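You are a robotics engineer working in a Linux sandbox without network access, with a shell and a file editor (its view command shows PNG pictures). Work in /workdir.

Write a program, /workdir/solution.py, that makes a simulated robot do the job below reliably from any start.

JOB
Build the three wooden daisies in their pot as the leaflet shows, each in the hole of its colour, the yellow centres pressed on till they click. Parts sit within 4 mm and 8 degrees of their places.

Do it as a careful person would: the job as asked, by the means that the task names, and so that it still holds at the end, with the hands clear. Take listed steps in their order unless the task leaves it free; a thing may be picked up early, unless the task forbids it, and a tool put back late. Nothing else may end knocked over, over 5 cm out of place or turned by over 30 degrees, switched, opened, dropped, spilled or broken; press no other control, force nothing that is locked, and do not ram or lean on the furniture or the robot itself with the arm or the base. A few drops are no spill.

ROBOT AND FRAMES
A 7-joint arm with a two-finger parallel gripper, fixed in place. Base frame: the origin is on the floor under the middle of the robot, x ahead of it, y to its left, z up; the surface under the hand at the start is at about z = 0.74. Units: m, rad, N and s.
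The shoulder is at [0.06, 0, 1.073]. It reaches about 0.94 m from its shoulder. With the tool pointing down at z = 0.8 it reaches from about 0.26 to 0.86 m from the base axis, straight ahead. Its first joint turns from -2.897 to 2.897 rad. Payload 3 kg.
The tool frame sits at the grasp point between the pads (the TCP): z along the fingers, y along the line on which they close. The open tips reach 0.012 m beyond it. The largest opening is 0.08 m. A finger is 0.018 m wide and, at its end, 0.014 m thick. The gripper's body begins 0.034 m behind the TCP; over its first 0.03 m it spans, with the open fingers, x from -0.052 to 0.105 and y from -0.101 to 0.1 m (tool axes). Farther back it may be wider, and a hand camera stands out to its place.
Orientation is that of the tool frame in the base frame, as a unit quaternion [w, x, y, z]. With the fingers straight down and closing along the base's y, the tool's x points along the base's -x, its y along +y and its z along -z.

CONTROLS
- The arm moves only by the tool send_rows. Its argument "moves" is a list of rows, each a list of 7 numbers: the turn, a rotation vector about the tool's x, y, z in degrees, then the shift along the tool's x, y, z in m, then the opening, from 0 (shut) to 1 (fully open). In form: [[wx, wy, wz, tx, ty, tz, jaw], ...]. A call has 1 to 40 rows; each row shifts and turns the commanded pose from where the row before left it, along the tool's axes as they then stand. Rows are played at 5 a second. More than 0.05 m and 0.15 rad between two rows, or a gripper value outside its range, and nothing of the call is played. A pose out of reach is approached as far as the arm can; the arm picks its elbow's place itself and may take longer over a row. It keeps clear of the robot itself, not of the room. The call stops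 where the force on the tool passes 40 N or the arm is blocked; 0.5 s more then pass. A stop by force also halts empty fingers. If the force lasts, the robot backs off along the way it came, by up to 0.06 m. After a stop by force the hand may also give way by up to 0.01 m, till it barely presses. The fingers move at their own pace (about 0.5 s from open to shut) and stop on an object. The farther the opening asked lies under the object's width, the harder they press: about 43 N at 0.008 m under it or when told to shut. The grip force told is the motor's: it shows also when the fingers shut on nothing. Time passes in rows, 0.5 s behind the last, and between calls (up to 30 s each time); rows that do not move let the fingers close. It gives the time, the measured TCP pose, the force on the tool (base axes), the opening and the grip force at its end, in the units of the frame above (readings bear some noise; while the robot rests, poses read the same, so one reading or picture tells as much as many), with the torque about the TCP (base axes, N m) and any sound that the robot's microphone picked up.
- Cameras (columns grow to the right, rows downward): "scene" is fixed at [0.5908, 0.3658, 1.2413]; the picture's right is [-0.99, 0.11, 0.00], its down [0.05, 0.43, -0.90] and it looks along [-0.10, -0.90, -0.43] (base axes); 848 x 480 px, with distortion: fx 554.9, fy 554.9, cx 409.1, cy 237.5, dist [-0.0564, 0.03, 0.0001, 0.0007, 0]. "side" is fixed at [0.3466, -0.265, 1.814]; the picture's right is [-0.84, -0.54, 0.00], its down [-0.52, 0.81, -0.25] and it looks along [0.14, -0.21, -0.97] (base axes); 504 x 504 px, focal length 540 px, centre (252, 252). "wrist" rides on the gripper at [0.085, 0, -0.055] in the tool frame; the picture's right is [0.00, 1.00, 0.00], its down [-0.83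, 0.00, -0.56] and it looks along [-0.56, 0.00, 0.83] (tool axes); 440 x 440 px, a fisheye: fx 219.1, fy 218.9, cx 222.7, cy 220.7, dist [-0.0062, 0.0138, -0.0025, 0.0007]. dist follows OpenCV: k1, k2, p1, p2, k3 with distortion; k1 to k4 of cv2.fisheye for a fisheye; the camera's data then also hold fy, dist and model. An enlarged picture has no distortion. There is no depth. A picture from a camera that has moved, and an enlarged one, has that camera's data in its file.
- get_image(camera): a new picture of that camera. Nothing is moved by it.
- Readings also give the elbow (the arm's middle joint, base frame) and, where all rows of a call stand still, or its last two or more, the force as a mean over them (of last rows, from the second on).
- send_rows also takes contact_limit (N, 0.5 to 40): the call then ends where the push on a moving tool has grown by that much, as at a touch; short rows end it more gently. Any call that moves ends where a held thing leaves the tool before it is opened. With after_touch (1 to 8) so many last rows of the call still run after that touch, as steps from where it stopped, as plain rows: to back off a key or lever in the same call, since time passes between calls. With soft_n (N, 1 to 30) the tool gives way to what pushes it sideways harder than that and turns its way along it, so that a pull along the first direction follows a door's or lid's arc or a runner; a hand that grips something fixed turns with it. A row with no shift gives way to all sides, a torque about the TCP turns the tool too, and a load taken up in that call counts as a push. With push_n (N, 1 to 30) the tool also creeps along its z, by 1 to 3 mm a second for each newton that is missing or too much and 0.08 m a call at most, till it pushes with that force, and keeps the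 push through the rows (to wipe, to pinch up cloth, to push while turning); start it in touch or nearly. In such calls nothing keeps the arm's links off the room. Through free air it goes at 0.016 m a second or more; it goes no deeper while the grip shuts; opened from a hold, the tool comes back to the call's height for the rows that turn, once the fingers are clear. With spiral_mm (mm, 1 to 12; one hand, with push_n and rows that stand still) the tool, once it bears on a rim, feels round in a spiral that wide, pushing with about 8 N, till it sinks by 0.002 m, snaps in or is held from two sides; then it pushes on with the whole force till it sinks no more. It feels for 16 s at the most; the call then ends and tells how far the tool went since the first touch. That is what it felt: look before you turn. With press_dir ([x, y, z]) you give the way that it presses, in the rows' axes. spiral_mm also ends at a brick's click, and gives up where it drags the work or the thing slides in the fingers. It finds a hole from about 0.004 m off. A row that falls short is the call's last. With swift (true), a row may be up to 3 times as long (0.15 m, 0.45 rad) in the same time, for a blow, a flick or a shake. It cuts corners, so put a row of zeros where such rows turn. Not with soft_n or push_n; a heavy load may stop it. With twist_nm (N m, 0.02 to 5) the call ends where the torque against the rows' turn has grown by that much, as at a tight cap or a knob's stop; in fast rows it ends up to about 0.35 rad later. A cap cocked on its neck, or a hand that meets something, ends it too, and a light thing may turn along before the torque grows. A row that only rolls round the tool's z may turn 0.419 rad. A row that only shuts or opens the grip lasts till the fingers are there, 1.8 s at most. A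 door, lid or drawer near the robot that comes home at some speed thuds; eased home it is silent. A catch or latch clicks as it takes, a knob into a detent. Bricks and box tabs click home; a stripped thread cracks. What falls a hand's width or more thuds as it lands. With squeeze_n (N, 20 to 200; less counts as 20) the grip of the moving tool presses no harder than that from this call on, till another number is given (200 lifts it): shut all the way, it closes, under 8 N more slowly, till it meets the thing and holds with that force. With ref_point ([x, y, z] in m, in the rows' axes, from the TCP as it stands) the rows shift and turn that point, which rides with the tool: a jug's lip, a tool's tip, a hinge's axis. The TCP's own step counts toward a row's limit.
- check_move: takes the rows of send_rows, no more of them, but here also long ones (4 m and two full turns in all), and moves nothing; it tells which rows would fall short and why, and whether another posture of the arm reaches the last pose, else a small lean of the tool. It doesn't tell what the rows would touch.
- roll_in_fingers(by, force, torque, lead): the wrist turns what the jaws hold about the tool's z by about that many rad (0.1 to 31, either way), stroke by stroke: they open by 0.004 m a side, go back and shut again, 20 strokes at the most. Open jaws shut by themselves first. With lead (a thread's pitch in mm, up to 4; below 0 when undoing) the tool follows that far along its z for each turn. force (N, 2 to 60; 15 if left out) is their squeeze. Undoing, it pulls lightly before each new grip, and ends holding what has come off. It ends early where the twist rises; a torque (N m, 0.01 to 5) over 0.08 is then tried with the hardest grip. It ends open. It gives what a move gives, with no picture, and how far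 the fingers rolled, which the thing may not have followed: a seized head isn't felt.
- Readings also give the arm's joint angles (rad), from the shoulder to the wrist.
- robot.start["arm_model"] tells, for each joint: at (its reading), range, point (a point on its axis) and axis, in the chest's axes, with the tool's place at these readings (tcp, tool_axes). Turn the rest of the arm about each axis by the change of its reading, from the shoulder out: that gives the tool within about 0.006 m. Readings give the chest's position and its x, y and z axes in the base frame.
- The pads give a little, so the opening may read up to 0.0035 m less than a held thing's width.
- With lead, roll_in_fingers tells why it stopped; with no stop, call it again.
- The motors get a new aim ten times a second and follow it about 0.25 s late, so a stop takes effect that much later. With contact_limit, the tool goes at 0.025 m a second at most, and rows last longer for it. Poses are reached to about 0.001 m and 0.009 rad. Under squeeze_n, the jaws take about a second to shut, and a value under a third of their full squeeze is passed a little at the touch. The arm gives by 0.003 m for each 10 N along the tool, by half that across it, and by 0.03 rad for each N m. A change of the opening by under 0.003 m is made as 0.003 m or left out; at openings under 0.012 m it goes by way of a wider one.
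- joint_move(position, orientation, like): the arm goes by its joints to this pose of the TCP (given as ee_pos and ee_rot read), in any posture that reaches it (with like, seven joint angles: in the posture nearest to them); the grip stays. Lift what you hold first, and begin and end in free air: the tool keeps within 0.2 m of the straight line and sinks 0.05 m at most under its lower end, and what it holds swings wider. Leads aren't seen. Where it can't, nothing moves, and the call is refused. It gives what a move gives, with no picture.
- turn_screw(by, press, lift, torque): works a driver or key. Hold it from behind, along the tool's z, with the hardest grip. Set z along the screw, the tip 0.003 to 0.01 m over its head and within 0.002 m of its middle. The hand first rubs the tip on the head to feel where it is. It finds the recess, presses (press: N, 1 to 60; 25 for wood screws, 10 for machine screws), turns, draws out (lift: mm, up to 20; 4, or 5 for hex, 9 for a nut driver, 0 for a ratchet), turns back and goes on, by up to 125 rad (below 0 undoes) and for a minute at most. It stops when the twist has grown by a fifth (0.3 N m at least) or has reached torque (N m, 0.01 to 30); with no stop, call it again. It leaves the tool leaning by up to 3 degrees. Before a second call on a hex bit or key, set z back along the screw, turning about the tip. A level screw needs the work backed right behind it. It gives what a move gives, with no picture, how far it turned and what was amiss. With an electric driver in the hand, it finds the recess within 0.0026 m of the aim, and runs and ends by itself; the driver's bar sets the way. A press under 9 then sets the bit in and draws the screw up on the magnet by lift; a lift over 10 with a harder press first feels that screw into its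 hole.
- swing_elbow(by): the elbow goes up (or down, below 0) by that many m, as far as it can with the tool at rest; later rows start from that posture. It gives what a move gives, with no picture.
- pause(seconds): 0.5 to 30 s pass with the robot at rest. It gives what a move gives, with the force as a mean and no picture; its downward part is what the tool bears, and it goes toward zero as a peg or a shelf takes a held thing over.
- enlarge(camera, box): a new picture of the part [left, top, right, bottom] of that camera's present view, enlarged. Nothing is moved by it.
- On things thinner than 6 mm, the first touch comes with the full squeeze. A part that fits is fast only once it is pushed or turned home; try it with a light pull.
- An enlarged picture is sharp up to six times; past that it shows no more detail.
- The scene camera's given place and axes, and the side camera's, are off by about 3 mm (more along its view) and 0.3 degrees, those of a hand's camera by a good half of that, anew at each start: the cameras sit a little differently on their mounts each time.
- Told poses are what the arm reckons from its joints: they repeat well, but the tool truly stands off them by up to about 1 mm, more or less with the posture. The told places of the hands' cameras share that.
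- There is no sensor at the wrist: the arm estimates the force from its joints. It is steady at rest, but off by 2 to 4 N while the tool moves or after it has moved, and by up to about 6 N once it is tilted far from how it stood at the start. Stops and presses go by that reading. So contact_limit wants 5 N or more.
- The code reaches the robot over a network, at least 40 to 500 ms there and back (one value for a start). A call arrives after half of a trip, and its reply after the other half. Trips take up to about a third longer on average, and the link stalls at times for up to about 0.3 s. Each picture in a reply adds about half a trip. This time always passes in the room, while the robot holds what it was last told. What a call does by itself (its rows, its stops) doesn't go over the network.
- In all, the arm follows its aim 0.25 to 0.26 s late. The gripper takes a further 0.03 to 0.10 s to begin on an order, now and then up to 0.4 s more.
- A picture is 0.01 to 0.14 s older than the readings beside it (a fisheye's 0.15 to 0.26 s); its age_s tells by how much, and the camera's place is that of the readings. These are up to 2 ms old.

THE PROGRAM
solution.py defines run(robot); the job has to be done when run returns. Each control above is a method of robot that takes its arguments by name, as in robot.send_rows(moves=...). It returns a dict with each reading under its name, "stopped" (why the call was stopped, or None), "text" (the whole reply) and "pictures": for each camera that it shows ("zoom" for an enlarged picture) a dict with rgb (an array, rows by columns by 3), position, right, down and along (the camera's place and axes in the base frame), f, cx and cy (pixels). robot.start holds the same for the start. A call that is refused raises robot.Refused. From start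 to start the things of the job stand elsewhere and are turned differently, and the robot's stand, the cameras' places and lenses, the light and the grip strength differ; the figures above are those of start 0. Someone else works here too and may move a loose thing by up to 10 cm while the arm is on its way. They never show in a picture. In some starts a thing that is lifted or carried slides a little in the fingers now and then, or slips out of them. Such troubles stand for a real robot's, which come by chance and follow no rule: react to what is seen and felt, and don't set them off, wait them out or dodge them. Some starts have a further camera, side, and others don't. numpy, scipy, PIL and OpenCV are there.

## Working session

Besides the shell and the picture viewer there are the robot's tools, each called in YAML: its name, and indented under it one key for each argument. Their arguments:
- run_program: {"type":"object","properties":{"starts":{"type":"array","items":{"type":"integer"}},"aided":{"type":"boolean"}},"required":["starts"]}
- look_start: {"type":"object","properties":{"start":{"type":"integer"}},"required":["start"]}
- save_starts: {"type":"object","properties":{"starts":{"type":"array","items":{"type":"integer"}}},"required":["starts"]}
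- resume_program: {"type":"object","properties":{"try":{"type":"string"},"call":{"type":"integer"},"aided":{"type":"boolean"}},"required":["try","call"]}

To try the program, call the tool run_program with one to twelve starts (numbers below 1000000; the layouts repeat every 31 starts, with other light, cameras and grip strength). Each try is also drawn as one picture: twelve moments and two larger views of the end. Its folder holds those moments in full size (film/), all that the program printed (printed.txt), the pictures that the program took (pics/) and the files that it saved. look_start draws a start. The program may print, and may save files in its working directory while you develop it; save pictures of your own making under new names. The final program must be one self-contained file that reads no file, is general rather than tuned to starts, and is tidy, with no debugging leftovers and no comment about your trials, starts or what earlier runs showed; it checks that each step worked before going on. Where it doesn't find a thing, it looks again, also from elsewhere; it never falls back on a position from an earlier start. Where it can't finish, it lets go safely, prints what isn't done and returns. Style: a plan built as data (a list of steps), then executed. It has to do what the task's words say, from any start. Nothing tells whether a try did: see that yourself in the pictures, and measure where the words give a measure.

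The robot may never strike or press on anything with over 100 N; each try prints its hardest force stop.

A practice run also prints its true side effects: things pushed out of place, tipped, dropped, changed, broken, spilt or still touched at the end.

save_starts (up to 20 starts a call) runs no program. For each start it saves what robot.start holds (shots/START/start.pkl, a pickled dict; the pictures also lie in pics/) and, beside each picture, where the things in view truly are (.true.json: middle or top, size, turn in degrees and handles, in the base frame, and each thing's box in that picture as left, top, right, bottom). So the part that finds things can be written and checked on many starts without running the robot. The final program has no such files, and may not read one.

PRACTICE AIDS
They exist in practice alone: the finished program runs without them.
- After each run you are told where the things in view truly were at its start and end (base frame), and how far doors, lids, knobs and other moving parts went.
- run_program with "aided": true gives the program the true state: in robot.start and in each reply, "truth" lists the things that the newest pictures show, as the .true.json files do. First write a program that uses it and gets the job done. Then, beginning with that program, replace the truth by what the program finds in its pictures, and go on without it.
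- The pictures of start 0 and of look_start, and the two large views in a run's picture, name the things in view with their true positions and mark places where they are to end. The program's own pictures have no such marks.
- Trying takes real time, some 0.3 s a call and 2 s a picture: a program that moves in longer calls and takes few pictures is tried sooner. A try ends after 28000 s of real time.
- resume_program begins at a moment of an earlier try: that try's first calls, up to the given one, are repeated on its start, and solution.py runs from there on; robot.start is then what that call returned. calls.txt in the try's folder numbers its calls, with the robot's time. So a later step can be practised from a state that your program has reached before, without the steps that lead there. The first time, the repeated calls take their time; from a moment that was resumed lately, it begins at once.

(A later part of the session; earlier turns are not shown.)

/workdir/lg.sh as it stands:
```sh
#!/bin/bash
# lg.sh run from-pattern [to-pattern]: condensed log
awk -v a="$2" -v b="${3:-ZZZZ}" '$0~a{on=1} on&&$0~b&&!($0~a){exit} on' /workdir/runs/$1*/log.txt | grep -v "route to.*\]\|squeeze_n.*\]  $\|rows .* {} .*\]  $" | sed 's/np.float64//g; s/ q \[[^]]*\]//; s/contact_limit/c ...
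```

```bash
cd /workdir && ./lg.sh 014_start3 "STEP mount the large white" "STEP mount the small"; ./lg.sh 014_start3 "STEP mount the yellow centre of the white" | head -12; grep "identify\|refit yellow" runs/014_start3/log.txt | cut -c1-200 | head -40
```

```text
[ 437 c293] === STEP mount the large white bloom of the white daisy
[ 438 c293] choices large white bloom [416.31 33.3 1.9 ] 4 [((2.3), -22, False), ((2.3), 22, False), ((2.4), -22, False), ((2.6), 22, False)] 0.6s
[ 442 c296] fit#84 refit large white bloom n=1 score 0.80 [ 682.1 -299.2 740.3] lean 10.2 spin -113.2 moved [ 0.39 -3.17 -4.6 ] [ 4.73 -15.8 -0.76] err [-0.9 0.59 -0.84] (yaw -5.0 tilt 10)
[ 444 c298] rows 7 {'cl': 6} -> [ 681.7 -299.4 761.9] F [-0.4, 1.3, 0.4] open 0.0624 0.0 
[ 447 c299] rows 2 {'cl': 6} -> [ 681.8 -299.2 761.4] F [-0.6, 1.5, -0.1] open 0.0624 0.1 stopped in row 2: the force on the tool changed by as much as was asked; the commanded pose now lies on the ro
[ 447 c299] PRINT mount the large white bloom of the white daisy: the fingers touched something over the large white bloom
[ 455 c305] fit#85 refit large white bloom n=1 score 0.80 [ 682. -299.7 740. ] lean 10.6 spin 30.8 moved [-0.01 -0.01 0.01] [ 0.03 0.02 -0.02] err [-0.95 -0. -1.16] (yaw -5.0 tilt 10)
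[ 455 c305] identify white 1 at [417.75 32.14 8. ] area 1940 len 52 -> large white bloom 0.3s
[ 455 c305] choices large white bloom [418.18 33.85 -2.39] 4 [((3.6), 0, False), ((3.6), 7, False), ((3.8), 0, False), ((3.8), -7, False)] 0.4s
[ 457 c308] fit#86 refit large white bloom n=1 score 0.76 [ 682.7 -299.9 740.4] lean 10.5 spin 30.9 moved [ 0.67 -0.18 0.47] [-0.03 0.1 0.06] err [-0.28 -0.17 -0.69] (yaw -5.0 tilt 10)
[ 459 c310] rows 5 {'cl': 6} -> [ 680.4 -301.7 765.8] F [-0.1, 1.4, 0.5] open 0.0624 0.0 
[ 459 c311] rows 1 {'cl': 6} -> [ 680.5 -301.6 762. ] F [-0.5, 0.1, 0.5] open 0.0624 0.0 
[ 463 c314] fit#87 measure_hold large white bloom held n=1 score 0.66 [-3.26 0.08 21.79] moved [0.07 0.11 0.27] [ 0.06 -0.16 -0.04] err [-0.08 -0.3 -1.08] (yaw -5.0 tilt 11)
[ 469 c318] fit#88 measure_daisy white stem n=2 score 0.63 [669.5 120.8 780.6] lean 0.2 spin -90.0 moved [-0.15 0.66 0. ] [-0.11 0.22 0. ] err [-0.29 0.51 -0.38] (yaw -120.0 tilt 0)
[ 470 c319] fit#89 measure_hold large white bloom held n=1 score 0.66 [-2. 0.1 24.52] moved [1.26 0.02 2.73] [ 0.9 0.37 -0.09] err [ 0.35 0.47 -1.38] (yaw 90.0 tilt 1)
[ 472 c320] rows 3 {'cl': 6} -> [669.1 117.7 968.4] F [0.2, -0.3, -0.9] open 0.0504 33.8 
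[ 479 c329] rows 5 {'cl': 6} -> [668.9 118.5 959.6] F [-0.3, 0.6, 0.7] open 0.0504 33.8 
[ 479 c329] PRINT nudge [0. 0.] reached -5.5
[ 485 c330] rows 10 {'cl': 6} -> [668.7 118.3 933.3] F [-0.9, 1.8, 0.8] open 0.0504 33.9 
[ 485 c330] PRINT reached -0.8 of 0.0
[ 488 c333] fit#90 confirm large white bloom n=1 score 0.72 [669.8 120.5 909. ] lean 0.3 spin -89.7 moved [ 0.07 0.36 -0.62] [-0.29 -0.11 0.28] err [-0.2 0.53 -1. ] (yaw 90.0 tilt 0)
[ 689 c452] === STEP mount the yellow centre of the white daisy
[ 689 c452] choices yellow centre [-185.11 -278.01 -5.2 ] 0 [] 0.2s
[ 689 c452] PRINT mount the yellow centre of the white daisy: no grasp can be reached
[ 690 c453] choices yellow centre [-185.11 -278.01 -5.2 ] 0 [] 0.2s
[ 690 c453] PRINT mount the yellow centre of the white daisy: no grasp can be reached
[ 691 c454] choices yellow centre [-185.11 -278.01 -5.2 ] 0 [] 0.2s
[ 691 c454] PRINT mount the yellow centre of the white daisy: no grasp can be reached
[ 692 c455] choices yellow centre [-185.11 -278.01 -5.2 ] 0 [] 0.2s
[ 692 c455] PRINT mount the yellow centre of the white daisy: no grasp can be reached
[ 693 c456] choices yellow centre [-185.11 -278.01 -5.2 ] 0 [] 0.2s
[ 693 c456] PRINT mount the yellow centre of the white daisy: no grasp can be reached
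[ 694 c457] choices yellow centre [-185.11 -278.01 -5.2 ] 0 [] 0.3s
[   43 c56] identify blue 3 at [ 14.7  119.22   8.  ] area 2871 len 65 -> large blue bloom 1.9s
[   44 c56] identify pink 2 at [306.49  41.35   8.  ] area 2810 len 63 -> large pink bloom 1.1s
[   46 c56] identify pink 2 at [245.47 -13.95   8.  ] area 1368 len 44 -> small pink bloom 1.5s
[   46 c56] identify green 2 at [-341.82   -4.79    8.  ] area 884 len 55 -> leaf sleeve 0.7s
[   54 c56] identify green 2 at [-151.07   60.2     8.  ] area 927 len 56 -> leaf sleeve 7.4s
[   56 c56] identify white 2 at [160.94 -13.82   8.  ] area 929 len 37 -> small white bloom 1.9s
[   61 c56] identify white 1 at [417.85  31.73   8.  ] area 1807 len 57 -> large white bloom 5.2s
[   62 c56] identify green 2 at [-203.94  -22.13    8.  ] area 889 len 56 -> leaf sleeve 1.6s
[   64 c56]   fit#29 refit yellow centre n=2 score 0.73 [528.8 354.4 748.2] lean 1.8 spin 5.5 moved [ 0.02  0.09 -0.06] [ 0.47 -0.08  5.09] err [-1.05 -0.81 -0.35] (true yaw 31.0 tilt 0)
[   64 c56]   fit#30 refit yellow centre n=2 score 0.73 [529.  354.1 748.4] lean 0.0 spin 7.6 moved [ 0.15 -0.26 -0.79] [0. 0. 2.] err [-1.01 -0.86 -0.06] (true yaw 31.0 tilt 0)
[   64 c56] identify yellow 2 at [-235.69 -119.13    8.  ] area 223 len 17 -> yellow centre 1.3s
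[   65 c56]   fit#31 refit yellow centre n=2 score 0.80 [507.8  82.4 749.1] lean 0.5 spin -1.2 moved [ 0.01 -0.   -0.02] [ 0.   -0.22 -2.4 ] err [-1.09 -0.64  0.57] (true yaw -128.0 tilt 0)
[   65 c56]   fit#32 refit yellow centre n=2 score 0.80 [507.9  82.4 749.1] lean 0.0 spin -2.7 moved [ 0.05 -0.01 -0.13] [ 0.    0.   -1.52] err [-1.1  -0.63  0.6 ] (true yaw -128.0 tilt 0)
[   65 c56] identify yellow 2 at [  35.95 -140.71    8.  ] area 223 len 16 -> yellow centre 1.2s
[   65 c56]   fit#33 refit yellow centre n=1 score 0.62 [369.  302.1 736.6] lean 7.8 spin -6.8 moved [-0.43 -0.08 -0.79] [0.05 0.63 0.91] err [-2.02 -0.81 -2.97] (true yaw -115.0 tilt 0)
[   65 c56] identify yellow 1 at [-186.04 -271.99    8.  ] area 281 len 20 -> yellow centre 0.6s
[  455 c305] identify white 1 at [417.75  32.14   8.  ] area 1940 len 52 -> large white bloom 0.3s
[  563 c386]   fit#103 refit yellow centre n=1 score 0.81 [508.8  83.  748.3] lean 2.6 spin -2.0 moved [ 0.93  0.61 -0.76] [-0.83  2.47 -1.96] err [ 0.16  0.08 -0.17] (true yaw -127.0 tilt 0)
[  563 c386]   fit#104 refit yellow centre n=1 score 0.81 [508.9  83.  748.6] lean 0.0 spin -2.7 moved [ 0.04  0.02 -0.67] [-0.    0.   -0.73] err [-0.12 -0.    0.06] (true yaw -127.0 tilt 0)
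[  632 c418]   fit#109 refit yellow centre n=1 score 0.75 [529.4 355.4 748.2] lean 2.1 spin -0.3 moved [ 0.45  1.25 -0.21] [-2.03  0.56 -0.35] err [-0.49  0.65 -0.27] (true yaw 31.0 tilt 0)
[  632 c418]   fit#110 refit yellow centre n=1 score 0.75 [529.4 355.4 748.4] lean 0.0 spin -1.1 moved [ 0.    0.01 -0.79] [-0.    0.   -0.74] err [-0.56  0.4  -0.06] (true yaw 31.0 tilt 0)
```

```bash
cd /workdir && awk '/STEP mount the yellow centre of the pink/,0' runs/014_start7/log.txt | sed 's/np.float64//g; s/  */ /g' | cut -c1-220 | head -70
```

```text
[ 681 c435] === STEP mount the yellow centre of the pink daisy
[ 685 c435] choices yellow centre [-150.71 -109.23 7.54] 4 [((1.6), 0, False), ((1.6), 0, False), ((1.6), 0, False), ((1.6), 0, False)] 3.9s
[ 687 c435] choices yellow centre [-276.78 -189.53 -1.68] 4 [((1.8), -7, False), ((1.8), -7, False), ((1.8), -7, False), ((1.9), 7, False)] 1.7s
[ 689 c436] rows 1 {'squeeze_n': 36} -> [ 659. -115.2 924.7] F [-0.8, -0.1, 0.2] open 0.0281 0.0 q [-1.1 0.62 1.01 1.94 -0.66 0.94 -2.92] 
[ 690 c436] route to [589.1 71.3 793.4] head 60 tilt 0 roll -0 [2, 45, 19] 0.2s
[ 692 c437] rows 27 {} -> [588.4 69.5 788.8] F [-1.1, -0.7, 0.5] open 0.0281 0.0 q [-0.5 0.58 0.57 2.22 -0.65 0.52 -0.46] 
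[ 692 c437] PRINT mount the yellow centre of the pink daisy: the arm stopped on its way: it fell short
[ 693 c438] rows 4 {} -> [588.5 69.5 818.6] F [-0.9, -0.4, 0.5] open 0.0281 0.0 q [-0.54 0.51 0.63 2.24 -0.58 0.56 -0.51] 
[ 696 c438] choices yellow centre [-150.71 -109.23 7.54] 4 [((1.6), 0, False), ((1.6), 0, False), ((1.6), 0, False), ((1.6), 0, False)] 3.9s
[ 698 c438] choices yellow centre [-276.78 -189.53 -1.68] 4 [((1.8), -7, False), ((1.8), -7, False), ((1.8), -7, False), ((1.9), 7, False)] 1.5s
[ 700 c439] rows 1 {'squeeze_n': 36} -> [588.6 69.6 818.5] F [-1.0, -0.4, 0.4] open 0.0281 0.1 q [-0.54 0.51 0.63 2.24 -0.58 0.56 -0.51] 
[ 700 c439] route to [589.1 71.3 793.4] head 60 tilt 0 roll -0 [0, 3, 0] 0.0s
[ 702 c441] fit#118 refit yellow centre n=1 score 0.75 [589.8 70.4 748.8] lean 1.9 spin -1.6 moved [ 0.64 -0.98 -0.19] [-1.7 0.84 -1.61] err [-0.12 0.57 0.32] (true yaw -90.0 tilt 0)
[ 702 c441] fit#119 refit yellow centre n=1 score 0.74 [589.8 70.4 748.9] lean 0.0 spin -1.9 moved [ 0.04 0.09 -0.07] [-0. -0. -0.25] err [-0.19 0.44 0.41] (true yaw -90.0 tilt 0)
[ 703 c443] rows 6 {'contact_limit': 6} -> [589.9 70.7 766.9] F [-0.3, 0.1, -0.1] open 0.0281 0.0 q [-0.45 0.62 0.51 2.2 -0.69 0.46 -0.41] 
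[ 704 c444] rows 1 {'contact_limit': 6} -> [589.2 69.7 764.2] F [-0.5, 0.6, 0.2] open 0.0281 0.0 q [-0.45 0.64 0.51 2.2 -0.68 0.47 -0.41] 
[ 705 c445] rows 1 {'squeeze_n': 36} -> [589.2 69.8 764.3] F [-0.5, 0.5, 0.2] open 0.0165 29.1 q [-0.45 0.63 0.51 2.2 -0.68 0.47 -0.41] 
[ 709 c446] rows 6 {} -> [589.4 69.5 795.7] F [-1.1, 0.5, 0.6] open 0.0165 29.4 q [-0.5 0.56 0.57 2.22 -0.61 0.52 -0.46] 
[ 710 c447] fit#120 measure_hold yellow centre held n=1 score 0.63 [-1.31 -0.09 16.26] moved [-0.38 -0.06 0.87] [0.14 0.66 0.11] err [ 0.04 0.97 -0.82] (true yaw -88.0 tilt 1)
[ 710 c447] route to [682.5 -88.7 959. ] head 29 tilt 0 roll -0 [15, 19, 0] 0.1s
[ 716 c448] rows 15 {} -> [682.4 -88.5 959.3] F [-1.7, 0.4, -0.1] open 0.0165 28.6 q [-0.73 0.44 0.65 1.87 -0.33 0.93 -0.44] 
[ 716 c449] route to [658.1 -45.1 943.7] head 29 tilt 0 roll -0 [0, 6, 0] 0.0s
[ 718 c450] rows 4 {} -> [658.6 -44.8 943.9] F [-1.7, 0.4, 1.1] open 0.0165 28.3 q [-0.7 0.38 0.67 2. -0.31 0.86 -0.38] 
[ 719 c451] fit#121 measure_daisy small white bloom n=2 score 0.67 [659.5 -44.9 893.8] lean 0.5 spin -90.5 moved [ 0.1 -0.34 -0.69] [-0.4 -0.24 0.08] err [-0.51 0.09 -0.2 ] (true yaw 180.0 tilt 0)
[ 720 c452] fit#122 measure_hold yellow centre held n=1 score 0.63 [-0.98 -0.07 16. ] moved [ 0.33 0.02 -0.26] [-0.21 -0.1 0.09] err [ 0.56 0.56 -0.12] (true yaw -117.0 tilt 1)
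[ 722 c453] rows 4 {'contact_limit': 6} -> [658.2 -45.4 930.8] F [-1.4, 0.0, 0.5] open 0.0165 29.5 q [-0.7 0.4 0.65 2.01 -0.33 0.83 -0.36] 
[ 726 c455] rows 5 {'contact_limit': 6} -> [659.3 -45.9 921.8] F [-0.6, -0.3, 0.3] open 0.0165 29.6 q [-0.69 0.42 0.64 2.01 -0.34 0.81 -0.36] 
[ 726 c455] PRINT nudge [0. 0.] reached -5.7
[ 732 c456] rows 2 {'contact_limit': 6} -> [658.6 -45. 919.3] F [-0.5, 0.4, -0.2] open 0.0165 29.3 q [-0.68 0.43 0.64 2. -0.34 0.83 -0.35] 
[ 732 c456] PRINT reached 0.8 of 2.0
[ 734 c457] rows 1 {'squeeze_n': 36} -> [658.4 -45. 919.3] F [-0.6, 0.3, -0.1] open 0.0264 0.1 q [-0.68 0.43 0.64 2. -0.34 0.83 -0.35] 
[ 735 c458] rows 4 {} -> [658.2 -44.2 948.9] F [-1.1, -0.7, -0.4] open 0.0264 0.1 q [-0.7 0.37 0.66 1.99 -0.29 0.88 -0.38] 
[ 736 c459] fit#123 confirm yellow centre n=1 score 0.70 [659.1 -44.5 903.6] lean 0.4 spin -91.2 moved [-0.26 0.08 1.11] [-0.4 -0.14 -0.67] err [-0.85 0.52 0.09] (true yaw -118.0 tilt 0)
[ 736 c459] === STEP press the yellow centre of the pink daisy
[ 737 c460] rows 1 {'squeeze_n': 36} -> [658.2 -44.1 948.9] F [-1.1, -0.6, -0.4] open 0.0 19.8 q [-0.7 0.37 0.66 1.99 -0.29 0.88 -0.38] 
[ 737 c460] route to [659.4 -44.6 946.7] head 30 tilt -0 roll 0 [0, 1, 0] 0.0s
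[ 738 c462] rows 4 {'contact_limit': 6} -> [659.7 -45.1 934.7] F [-2.2, -0.1, 0.1] open 0.0 20.1 q [-0.68 0.4 0.64 2. -0.33 0.85 -0.38] 
[ 742 c471] PRINT press [658.7 -45.1 931.3] [-1.2 -0.6 0. ] 0
[ 745 c472] PRINT press [659.7 -44.5 930.6] [-1.8 -0.8 4.1] 0
[ 753 c473] PRINT press [660.2 -44.3 930.2] [-1.6 -0.7 10.6] 0
[ 758 c474] PRINT press [660.3 -44.4 929.9] [-1.5 -0.5 14.1] 0
[ 766 c475] PRINT press [659.8 -44.8 927.9] [-1.5 0. 16.9] 0
[ 773 c476] PRINT press [659.4 -44.7 925.3] [-1.1 0.5 16.3] 0
[ 780 c477] PRINT press [659.5 -44.7 922.2] [-0.9 0.9 16.7] 0
[ 787 c478] PRINT press [659.1 -43.9 919.5] [-0.7 1.3 16.5] 0
[ 793 c479] PRINT press [659.5 -44.5 916.8] [-1.3 1.3 17.5] 0
[ 800 c480] PRINT press [659.1 -44.6 913.5] [-1. 0.4 17.4] 0
[ 813 c481] rows 9 {} -> [659.6 -44. 957.9] F [-0.9, -0.3, 0.5] open 0.0 19.8 q [-0.71 0.36 0.68 1.99 -0.3 0.89 -0.4 ] 
[ 813 c481] PRINT press the yellow centre of the pink daisy: the centre did not click
[ 821 c482] rows 4 {} -> [659.6 -44.4 987.8] F [-1.5, -0.4, -0.6] open 0.0 20.6 q [-0.72 0.32 0.7 1.96 -0.26 0.95 -0.43] 
[ 824 c483] rows 1 {'squeeze_n': 36} -> [659.7 -44.2 987.7] F [-1.5, -0.4, -0.6] open 0.0 21.0 q [-0.72 0.32 0.7 1.96 -0.26 0.95 -0.43] 
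[ 824 c483] route to [659.4 -44.6 946.7] head 30 tilt -0 roll 0 [0, 5, 0] 0.0s
[ 825 c484] rows 4 {} -> [659.4 -44.3 947.6] F [-0.5, 0.4, 0.8] open 0.0 20.4 q [-0.7 0.38 0.66 2. -0.3 0.87 -0.4 ] 
[ 826 c485] rows 4 {'contact_limit': 6} -> [660.2 -44.6 934.9] F [-0.7, 0.1, 0.8] open 0.0 20.1 q [-0.69 0.4 0.65 2. -0.32 0.84 -0.38] 
[ 830 c494] PRINT press [658.9 -45.6 931.8] [-0.2 0.1 0.2] 0
[ 834 c495] PRINT press [659.6 -44.2 930.4] [-0.1 -0.4 3.9] 0
[ 840 c496] PRINT press [660.1 -44.5 930. ] [-0.2 -0.1 9.9] 0
[ 847 c497] PRINT press [660.3 -44.6 929.5] [-0.3 -0.2 13.6] 0
[ 854 c498] PRINT press [659.3 -45. 927.7] [-0.4 -0.2 14.8] 0
[ 861 c499] PRINT press [659.7 -44.1 925. ] [-0.2 0. 15.3] 0
[ 868 c500] PRINT press [659.5 -45. 922.3] [-0.6 -0.1 15.7] 0
[ 875 c501] PRINT press [659.1 -44.8 919.7] [-0.5 0. 15.6] 0
[ 883 c502] PRINT press [659.7 -44.7 917. ] [-0.2 -0.1 17.5] 0
[ 890 c503] PRINT press [659.7 -44.5 913.8] [-0.5 -0.1 16.4] 0
[ 903 c504] rows 9 {} -> [659.8 -44.6 958.5] F [-1.1, 0.5, -0.3] open 0.0 20.2 q [-0.72 0.36 0.69 1.98 -0.3 0.89 -0.4 ] 
[ 903 c504] PRINT press the yellow centre of the pink daisy: the centre did not click
[ 910 c505] rows 4 {} -> [659.6 -45.4 987.5] F [0.0, 0.7, -0.1] open 0.0 20.2 q [-0.73 0.32 0.7 1.96 -0.25 0.95 -0.43] 
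[ 918 c506] rows 1 {'squeeze_n': 36} -> [659.7 -45.2 987.4] F [0.1, 0.7, -0.2] open 0.0 20.1 q [-0.73 0.32 0.7 1.96 -0.25 0.95 -0.43] 
[ 918 c506] route to [659.4 -44.6 946.7] head 30 tilt -0 roll 0 [0, 5, 0] 0.0s
[ 919 c507] rows 4 {} -> [659.9 -44.7 947.3] F [-0.7, -0.1, 1.2] open 0.0 20.5 q [-0.7 0.38 0.67 1.99 -0.31 0.87 -0.39] 
```

```bash
cd /workdir && ls && wc -l dev/*.py && cat dev/build.sh lg.sh
```

```text
dev
dev_v1
lg.sh
mont.py
mt.py
pics
runs
shots
solution.py
start0
tab.py
    88 dev/base.py
    94 dev/dbg.py
    24 dev/e1.py
    19 dev/e2.py
    30 dev/e3.py
    16 dev/e4.py
    25 dev/e5.py
    15 dev/e6.py
    19 dev/e7.py
     9 dev/e8.py
    19 dev/lib.py
    25 dev/opt.py
   336 dev/p1_geom.py
   212 dev/p2_vision.py
   257 dev/p3_plan.py
   321 dev/p4_robot.py
   168 dev/p5_look.py
   433 dev/p6_job.py
     7 dev/reg.py
    22 dev/t1.py
    16 dev/t2.py
     7 dev/t3.py
    15 dev/vis.py
  2177 total
#!/bin/bash
# usage: dev/build.sh [dbg] [extra file]
cd /workdir; cat dev/p[0-9]*.py $2 > solution.py; [ "$1" = dbg ] && cat dev/reg.py dev/dbg.py >> solution.py; python3 -c "import ast;ast.parse(open('solution.py').read())"; wc -l solution.py
#!/bin/bash
# lg.sh run from-pattern [to-pattern]: condensed log
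awk -v a="$2" -v b="${3:-ZZZZ}" '$0~a{on=1} on&&$0~b&&!($0~a){exit} on' /workdir/runs/$1*/log.txt | grep -v "route to.*\]\|squeeze_n.*\]  $\|rows .* {} .*\]  $" | sed 's/np.float64//g; s/ q \[[^]]*\]//; s/contact_limit/cl/; s/  */ /g; s/(true yaw/(yaw/' | cut -c1-${W:-200}
```

```bash
cd /workdir && cat dev/p1_geom.py
```

```text
"""Build the three wooden daisies in their pot, in the leaflet's order.

Every part is found by laying its drawing over the hand camera's pictures.
Grasps and paths are chosen against a model of the hand, the forearm and the
things on the table.  The job itself is the list PLAN near the end.
"""
import itertools
from dataclasses import dataclass, field, replace

import cv2
import numpy as np
from scipy.spatial import ConvexHull
from scipy.spatial.transform import Rotation

MM = 0.001
DEG = np.pi / 180
UP = np.array([0.0, 0.0, 1.0])
TABLE_Z = 0.74


# ---------------------------------------------------------------- geometry

def pose(place=(0, 0, 0), axes=None):
    T = np.eye(4)
    T[:3, 3] = place
    if axes is not None:
        T[:3, :3] = axes
    return T


def turn(vector):
    return cv2.Rodrigues(np.asarray(vector, float))[0]


def turn_between(A, B):
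    """Rotation vector, in A's axes, from the axes of pose A to those of B."""
    return Rotation.from_matrix(A[:3, :3].T @ B[:3, :3]).as_rotvec()


def upright(place, spin=0.0):
    return pose(place, turn(spin * UP))


def apply(T, points):
    return np.asarray(points) @ T[:3, :3].T + T[:3, 3]


def inverse(T):
    return pose(-T[:3, :3].T @ T[:3, 3], T[:3, :3].T)


def shifted(T, by):
    return pose(T[:3, 3] + by, T[:3, :3])


def rigid(axes):
    """The rotation nearest to axes that were told in a few decimals."""
    return Rotation.from_matrix(np.array(axes, float).T).as_matrix()


def unit(v):
    return v / np.maximum(np.linalg.norm(v, axis=-1, keepdims=True), 1e-12)


def wrap(angle, period=2 * np.pi):
    return (angle + period / 2) % period - period / 2


def spin_of(T):
    return np.arctan2(T[1, 0] - T[0, 1], T[0, 0] + T[1, 1])


def lean_of(T):
    return np.arccos(np.clip(T[2, 2], -1, 1))


def bearing(vector):
    return np.arctan2(vector[1], vector[0])


def level(angle):
    return np.array([np.cos(angle), np.sin(angle), 0.0])


def circle(radius, z, count):
    return np.array([radius * level(a) + z * UP for a in np.arange(count) * 2 * np.pi / count])


class Convex:
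    """A convex solid, from its corners in mm."""

    def __init__(self, corners, colour=None):
        self.hull = ConvexHull(np.asarray(corners, float) * MM)
        self.corners = self.hull.points[self.hull.vertices]
        first = np.unique(self.hull.equations.round(5) + 0.0, axis=0, return_index=True)[1]
        self.planes = self.hull.equations[first]
        self.low, self.high = self.corners.min(0), self.corners.max(0)
        self.colour = colour

    def heights(self, points):
        return points @ self.planes[:, :3].T + self.planes[:, 3]

    def distance(self, points):
        """Signed distance, a little too small off the corners."""
        return self.heights(points).max(-1)

    def hides(self, eye, points, slack):
        """Which sight lines from the eye to the points pass deeper than slack through it."""
        a, b = self.heights(eye) + slack, self.heights(points) + slack
        cross = a / np.where(np.abs(a - b) < 1e-12, 1e-12, a - b)
        enter = np.where(a > 0, np.where(b > 0, 2.0, cross), 0.0).max(1)
        leave = np.where((a <= 0) & (b > 0), cross, 1.0).min(1)
        return enter < leave

    def edges(self, spacing):
        """Rows of point, tangent and the normals of the two faces, along all edges."""
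        rows, normals = [], self.hull.equations[:, :3]
        for i, neighbours in enumerate(self.hull.neighbors):
            for k, j in enumerate(neighbours):
                if j > i and normals[i] @ normals[j] < 0.99999:
                    a, b = self.hull.points[np.delete(self.hull.simplices[i], k)]
                    count = round(np.linalg.norm(b - a) / spacing + 0.1) or int(spacing > 2 * MM)
                    rows += [(a + (b - a) * (n + 0.5) / count, unit(b - a), normals[i], normals[j])
                             for n in range(count)]
        return np.array(rows)

    def skin(self, spacing):
        """Points all over the surface."""
        points = [self.corners]
        for a, b, c in self.hull.points[self.hull.simplices]:
            count = int(max(np.linalg.norm([b - a, c - a, c - b], axis=1)) / spacing * 2) + 1
            u, v = (m.ravel() / count for m in np.mgrid[:count + 1, :count + 1])
            points.append((a + np.outer(u, b - a) + np.outer(v, c - a))[u + v <= 1])
        points = np.vstack(points)
        first = np.unique((points / spacing).round(), axis=0, return_index=True)[1]
        return points[np.union1d(first, np.arange(len(self.corners)))]


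def block(xs, ys, zs, colour=None):
    return Convex(list(itertools.product(xs, ys, zs)), colour)


def turned(profile, colour=None, at=(0, 0), sides=32):
    """A solid of revolution from (radius, z) pairs."""
    return Convex(np.vstack([circle(r, z, sides) for r, z in profile]) + [*at, 0], colour)


def rod(radius, z0, z1, at=(0, 0)):
    """A coarse prism round a cylinder."""
    return turned([(radius * 1.035, z0), (radius * 1.035, z1)], at=at, sides=12)


def rim(radius, z, colour, at=(0, 0), facing=1, hole=False):
    """The edge of a disc or of a hole on a level face, in the rows of Convex.edges."""
    out = circle(1.0, 0.0, int(np.clip(8 * radius, 28, 120)))
    points = (out * radius + [*at, z]) * MM
    return np.stack([points, np.cross(UP, out), np.tile(facing * UP, (len(out), 1)),
                     -out if hole else out], 1), colour


class Shape:
    """What a thing looks like (pieces, rims) and the room that it takes (bulk)."""

    def __init__(self, pieces, rims=(), bulk=None, spacing=1.2 * MM):
        self.pieces, self.bulk = pieces, bulk or pieces
        groups = []
        for piece in pieces:
            rows = piece.edges(spacing)
            for other in pieces:
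                if other is not piece:
                    rows = rows[other.distance(rows[:, 0]) > 0.02 * MM]
            groups.append((rows, piece.colour))
        solid = sum(len(rows) for rows, _ in groups)
        groups += rims
        self.edges = np.concatenate([rows for rows, _ in groups])
        self.colours = np.array([colour or 'any' for rows, colour in groups for _ in rows])
        self.is_rim = np.arange(len(self.edges)) >= solid
        self.corners = np.vstack([piece.corners for piece in pieces] or [self.edges[:, 0]])
        self.middle = (self.corners.min(0) + self.corners.max(0)) / 2
        self.radius = np.linalg.norm(self.corners - self.middle, axis=1).max()


# ---------------------------------------------------------------- the kit, in mm

class Kind(Shape):
    """A loose part.  Its frame has z along its axis and the origin under its foot.

    order: how many times it repeats round the axis (0: round).  A grip lies between pads
    that are width apart, and turned from the frame by one of grip_spins.  The pads touch
    it on lines along the axis, at grip_lines from it and over the heights grip_span.
    """

    def __init__(self, name, colour, order, pieces, rims, bulk,
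                 width, grip_span, grip_spins=(0,), grip_lines=(0,)):
        self.is_stem = name.endswith('stem')
        super().__init__(pieces, rims, bulk, (2.5 if self.is_stem else 1.2) * MM)
        self.name, self.colour, self.order, self.width = name, colour, order, width * MM
        self.grip_spins, self.grip_lines = np.multiply(grip_spins, DEG), np.multiply(grip_lines, MM)
        self.grip_span = np.multiply(grip_span, MM)
        self.height = self.corners[:, 2].max()
        self.skin = np.vstack([piece.skin(4 * MM) for piece in bulk])

    def spins(self):
        """The turns about the axis after which it looks the same."""
        return np.linspace(0, 2 * np.pi, self.order or 24, endpoint=False)


def stem(colour, length, tip):
    neck = length - tip
    pieces = [turned([(3.2, 0), (4, 0.8), (4, neck - 0.1), (3.9, neck)], 'green'),
              turned([(2.5, neck + 0.05), (2.5, length - 0.8), (1.7, length)], colour)]
    kind = Kind(f'{colour} stem', 'green', 0, pieces, [], [rod(4, 0, neck), rod(2.5, neck, length)],
                width=8, grip_span=(neck - 18, neck))
    kind.neck = neck * MM
    kind.colours[kind.edges[:, 0, 2] > (length - 0.5) * MM] = 'any'
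    return kind


def petals(count, half_outline, z0, z1, colour):
    flat = [(x, side * y) for x, y in half_outline for side in (1, -1)]
    corners = np.array([(x, y, z) for x, y in flat for z in (z0, z1)])
    return [Convex(corners @ turn(UP * 2 * np.pi * k / count).T, colour) for k in range(count)]


def large_bloom(colour):
    pieces = petals(10, [(0, 1.0), (20.8, 5.85), (25.3, 4.2), (27, 0)], 6.2, 14, colour)
    pieces.append(turned([(8, 0), (8, 6.2)], colour))
    rims = [rim(2.9, 14, colour, hole=True), rim(2.9, 0, colour, facing=-1, hole=True)]
    return Kind(f'large {colour} bloom', colour, 10, pieces, rims, [rod(26.5, 6, 14), rod(8, 0, 6)],
                width=51.4, grip_span=(6, 14), grip_lines=(-4.5, 4.5))


def small_bloom(colour):
    pieces = petals(8, [(0, 1.1), (13.6, 4.75), (16.8, 3.45), (18, 0)], 0, 8, colour)
    rims = [rim(2.9, 8, colour, hole=True), rim(2.9, 0, colour, facing=-1, hole=True)]
    return Kind(f'small {colour} bloom', colour, 8, pieces, rims, [rod(17.5, 0, 8)],
                width=33.7, grip_span=(0, 8), grip_spins=(22.5,), grip_lines=(-3.5, 3.5))


def sleeve():
    root, along = np.array([7.0, 0, 5.0]), np.array([20.3, 0, 16.0])
    across, face = np.array([0, 6.4, 0]), 0.9 * np.cross(unit(along), [0, 1, 0])
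    leaf = np.array([root + t * along + side * abs(np.sin(np.pi * t)) ** 0.87 * across + skin * face
                     for t in np.linspace(0, 1, 11) for side in (1, -1) for skin in (1, -1)])
    leaves = [Convex(leaf, 'green'), Convex(leaf * [-1, -1, 1], 'green')]
    tube = turned([(7.6, 0), (8, 0.4), (8, 25.6), (7.6, 26)], 'green')
    rims = [rim(4.5, 25.3, 'green', hole=True), rim(4.5, 0.7, 'green', facing=-1, hole=True)]
    return Kind('leaf sleeve', 'green', 2, [tube] + leaves, rims, [rod(8, 0, 26)] + leaves,
                width=16, grip_span=(11, 26), grip_spins=range(-80, 100, 10))


def centre():
    dome = turned([(8.55, 0), (9, 1), (9, 8.8), (7.4, 12.3), (4, 14.4), (0.1, 15)], 'yellow')
    return Kind('yellow centre', 'yellow', 0, [dome], [rim(2.7, 0.7, 'yellow', facing=-1, hole=True)],
                [turned([(9.3, 0), (9.3, 10), (4, 15)], sides=12)], width=18, grip_span=(1, 9))


KINDS = {kind.name: kind for kind in (
    stem('blue', 102, 23), stem('pink', 130, 31), stem('white', 160, 31), sleeve(),
    large_bloom('blue'), large_bloom('pink'), large_bloom('white'),
    small_bloom('white'), small_bloom('pink'), centre())}

# The pot's frame lies in the middle of its top, with the white hole toward y.
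HOLES = {colour: 40 * level(angle * DEG)[:2]
         for colour, angle in (('white', 90), ('pink', 210), ('blue', 330))}
LEAF_SPINS = {'blue': 0.0, 'pink': 60 * DEG, 'white': 120 * DEG}
HOLE_DEPTH = 24 * MM
POT_HEIGHT = 56 * MM
POT = Shape([], [rim(12.5, 0.3, colour, at) for colour, at in HOLES.items()]
            + [rim(4.5, 0.3, colour, at, hole=True) for colour, at in HOLES.items()]
            + [rim(59, 0, 'white', hole=True)],
            [turned([(66.5, -56), (66.5, -3), (63.5, 0)], sides=24)])

# The board's frame lies in the middle of its top, with the rack toward -x and y.
BOARD_THICKNESS, RAIL_HEIGHT = 9 * MM, 6 * MM
POT_ON_BOARD = pose((0, -20 * MM, POT_HEIGHT))
RACK_SEATS = [np.array([x, 100, 4]) * MM for x in (-290, -220, -150)]
TABLE = block((-1200, 1200), (-500, 600), (-200, -9))
PLATE = block((-410, 410), (-170, 170), (-9, 0))
RACK = block((-308, -132), (85, 115), (0, 24))
BOARD = Shape([PLATE, RACK], spacing=10 * MM, bulk=(
    [TABLE, PLATE, RACK] + [rod(3.5, 0, 12, (x, -10)) for x in (-290, -220, -150)]
    + [rod(2, 0, 12, (x, 85)) for x in (145, 235, 325)]
    + [block((x - 13.5, x + 13.5), (-38, 8), (0, 5.5)) for x in (160, 245)]))

# The leaflet's frame lies on the table, under the middle of its lower edge.
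LEAFLET_TOP = np.array([0, 148, 257])
SHEET = Convex([[x, y, 0] + k * LEAFLET_TOP for x in (-210, 210) for y in (0, 3) for k in (0, 1)],
               'white')
LEAFLET = Shape([SHEET], spacing=8 * MM,
                bulk=[SHEET, block((-210, 210), (0, 150), (0, 3))])
WALL = Convex(list(itertools.product((-900, 900), (175, 400), (0, 900))))


# ---------------------------------------------------------------- the hand, in mm

TIP_Z = 12.2 * MM
PAD_Z, PAD_HALF = 3.4 * MM, 8.8 * MM
FULL_OPENING = 0.08
CAMERA_CORNERS = [(95, -48.5), (75, -62), (86, -79), (106, -65.5)]
PALM = [block((-21, 21), (-104, 104), (-100, -35)),
        block((-30, 30), (-90, 108), (-135, -100)),
        rod(45, -250, -100),
        block((-52, -30), (-18, 18), (-80, -42)),
        Convex([(x, y, z) for x, z in CAMERA_CORNERS for y in (-13, 13)]),
        Convex([(x, y, z + dz) for x, z in ((82, -70), (22, -94)) for y in (-6, 6) for dz in (-6, 6)])]
FINGERS = {side: [block((-8.9, 8.9), (0, side * 15), (-5.6, 12.2)),
                  Convex([(sx * x, side * y, z) for sx in (-1, 1) for x, y, z in (
                      (9, 8.5, -5.6), (9, 19, -5.6), (10.5, 26.5, -24), (10.5, 26.5, -37),
                      (10.5, 12, -37))])] for side in (1, -1)}


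def finger_marks(side):
    """The edges of an open fingertip that the hand camera sees."""
    rows = []
    for ends in (((8.75, 40.5, 10.15), (8.75, 53, 10.15)), ((8.75, 49.55, 8), (8.75, 49.55, -4.5)),
                 ((8.75, 53.85, 9), (8.75, 54.3, -4.5)), ((8, 48.15, -5.25), (-8, 48.15, -5.25)),
                 ((-8.75, 40.5, -5.05), (-8.75, 47.5, -5.05))):
        a, b = np.array(ends) * [MM, side * MM, MM]
        rows += [(a + t * (b - a), unit(b - a), (1, 0, 0), (0, side, 1))
                 for t in np.linspace(0, 1, 16)]
    return np.array(rows, float), None


OPEN_FINGERTIPS = Shape([], [finger_marks(1), finger_marks(-1)])


def hand_solids(tool, opening):
    """The parts of the hand that can hide something, each with its pose."""
    return [(PALM[0], tool)] + [(piece, tool @ pose((0, side * opening / 2, 0)))
                                for side, pieces in FINGERS.items() for piece in pieces]


def tool_axes(heading, tilt=0.0):
    """The fingers point down, the camera looks toward the heading, and a tilt lowers it."""
    return turn(heading * UP) @ turn([0, -tilt, 0]) @ np.diag([-1.0, 1.0, -1.0])
```

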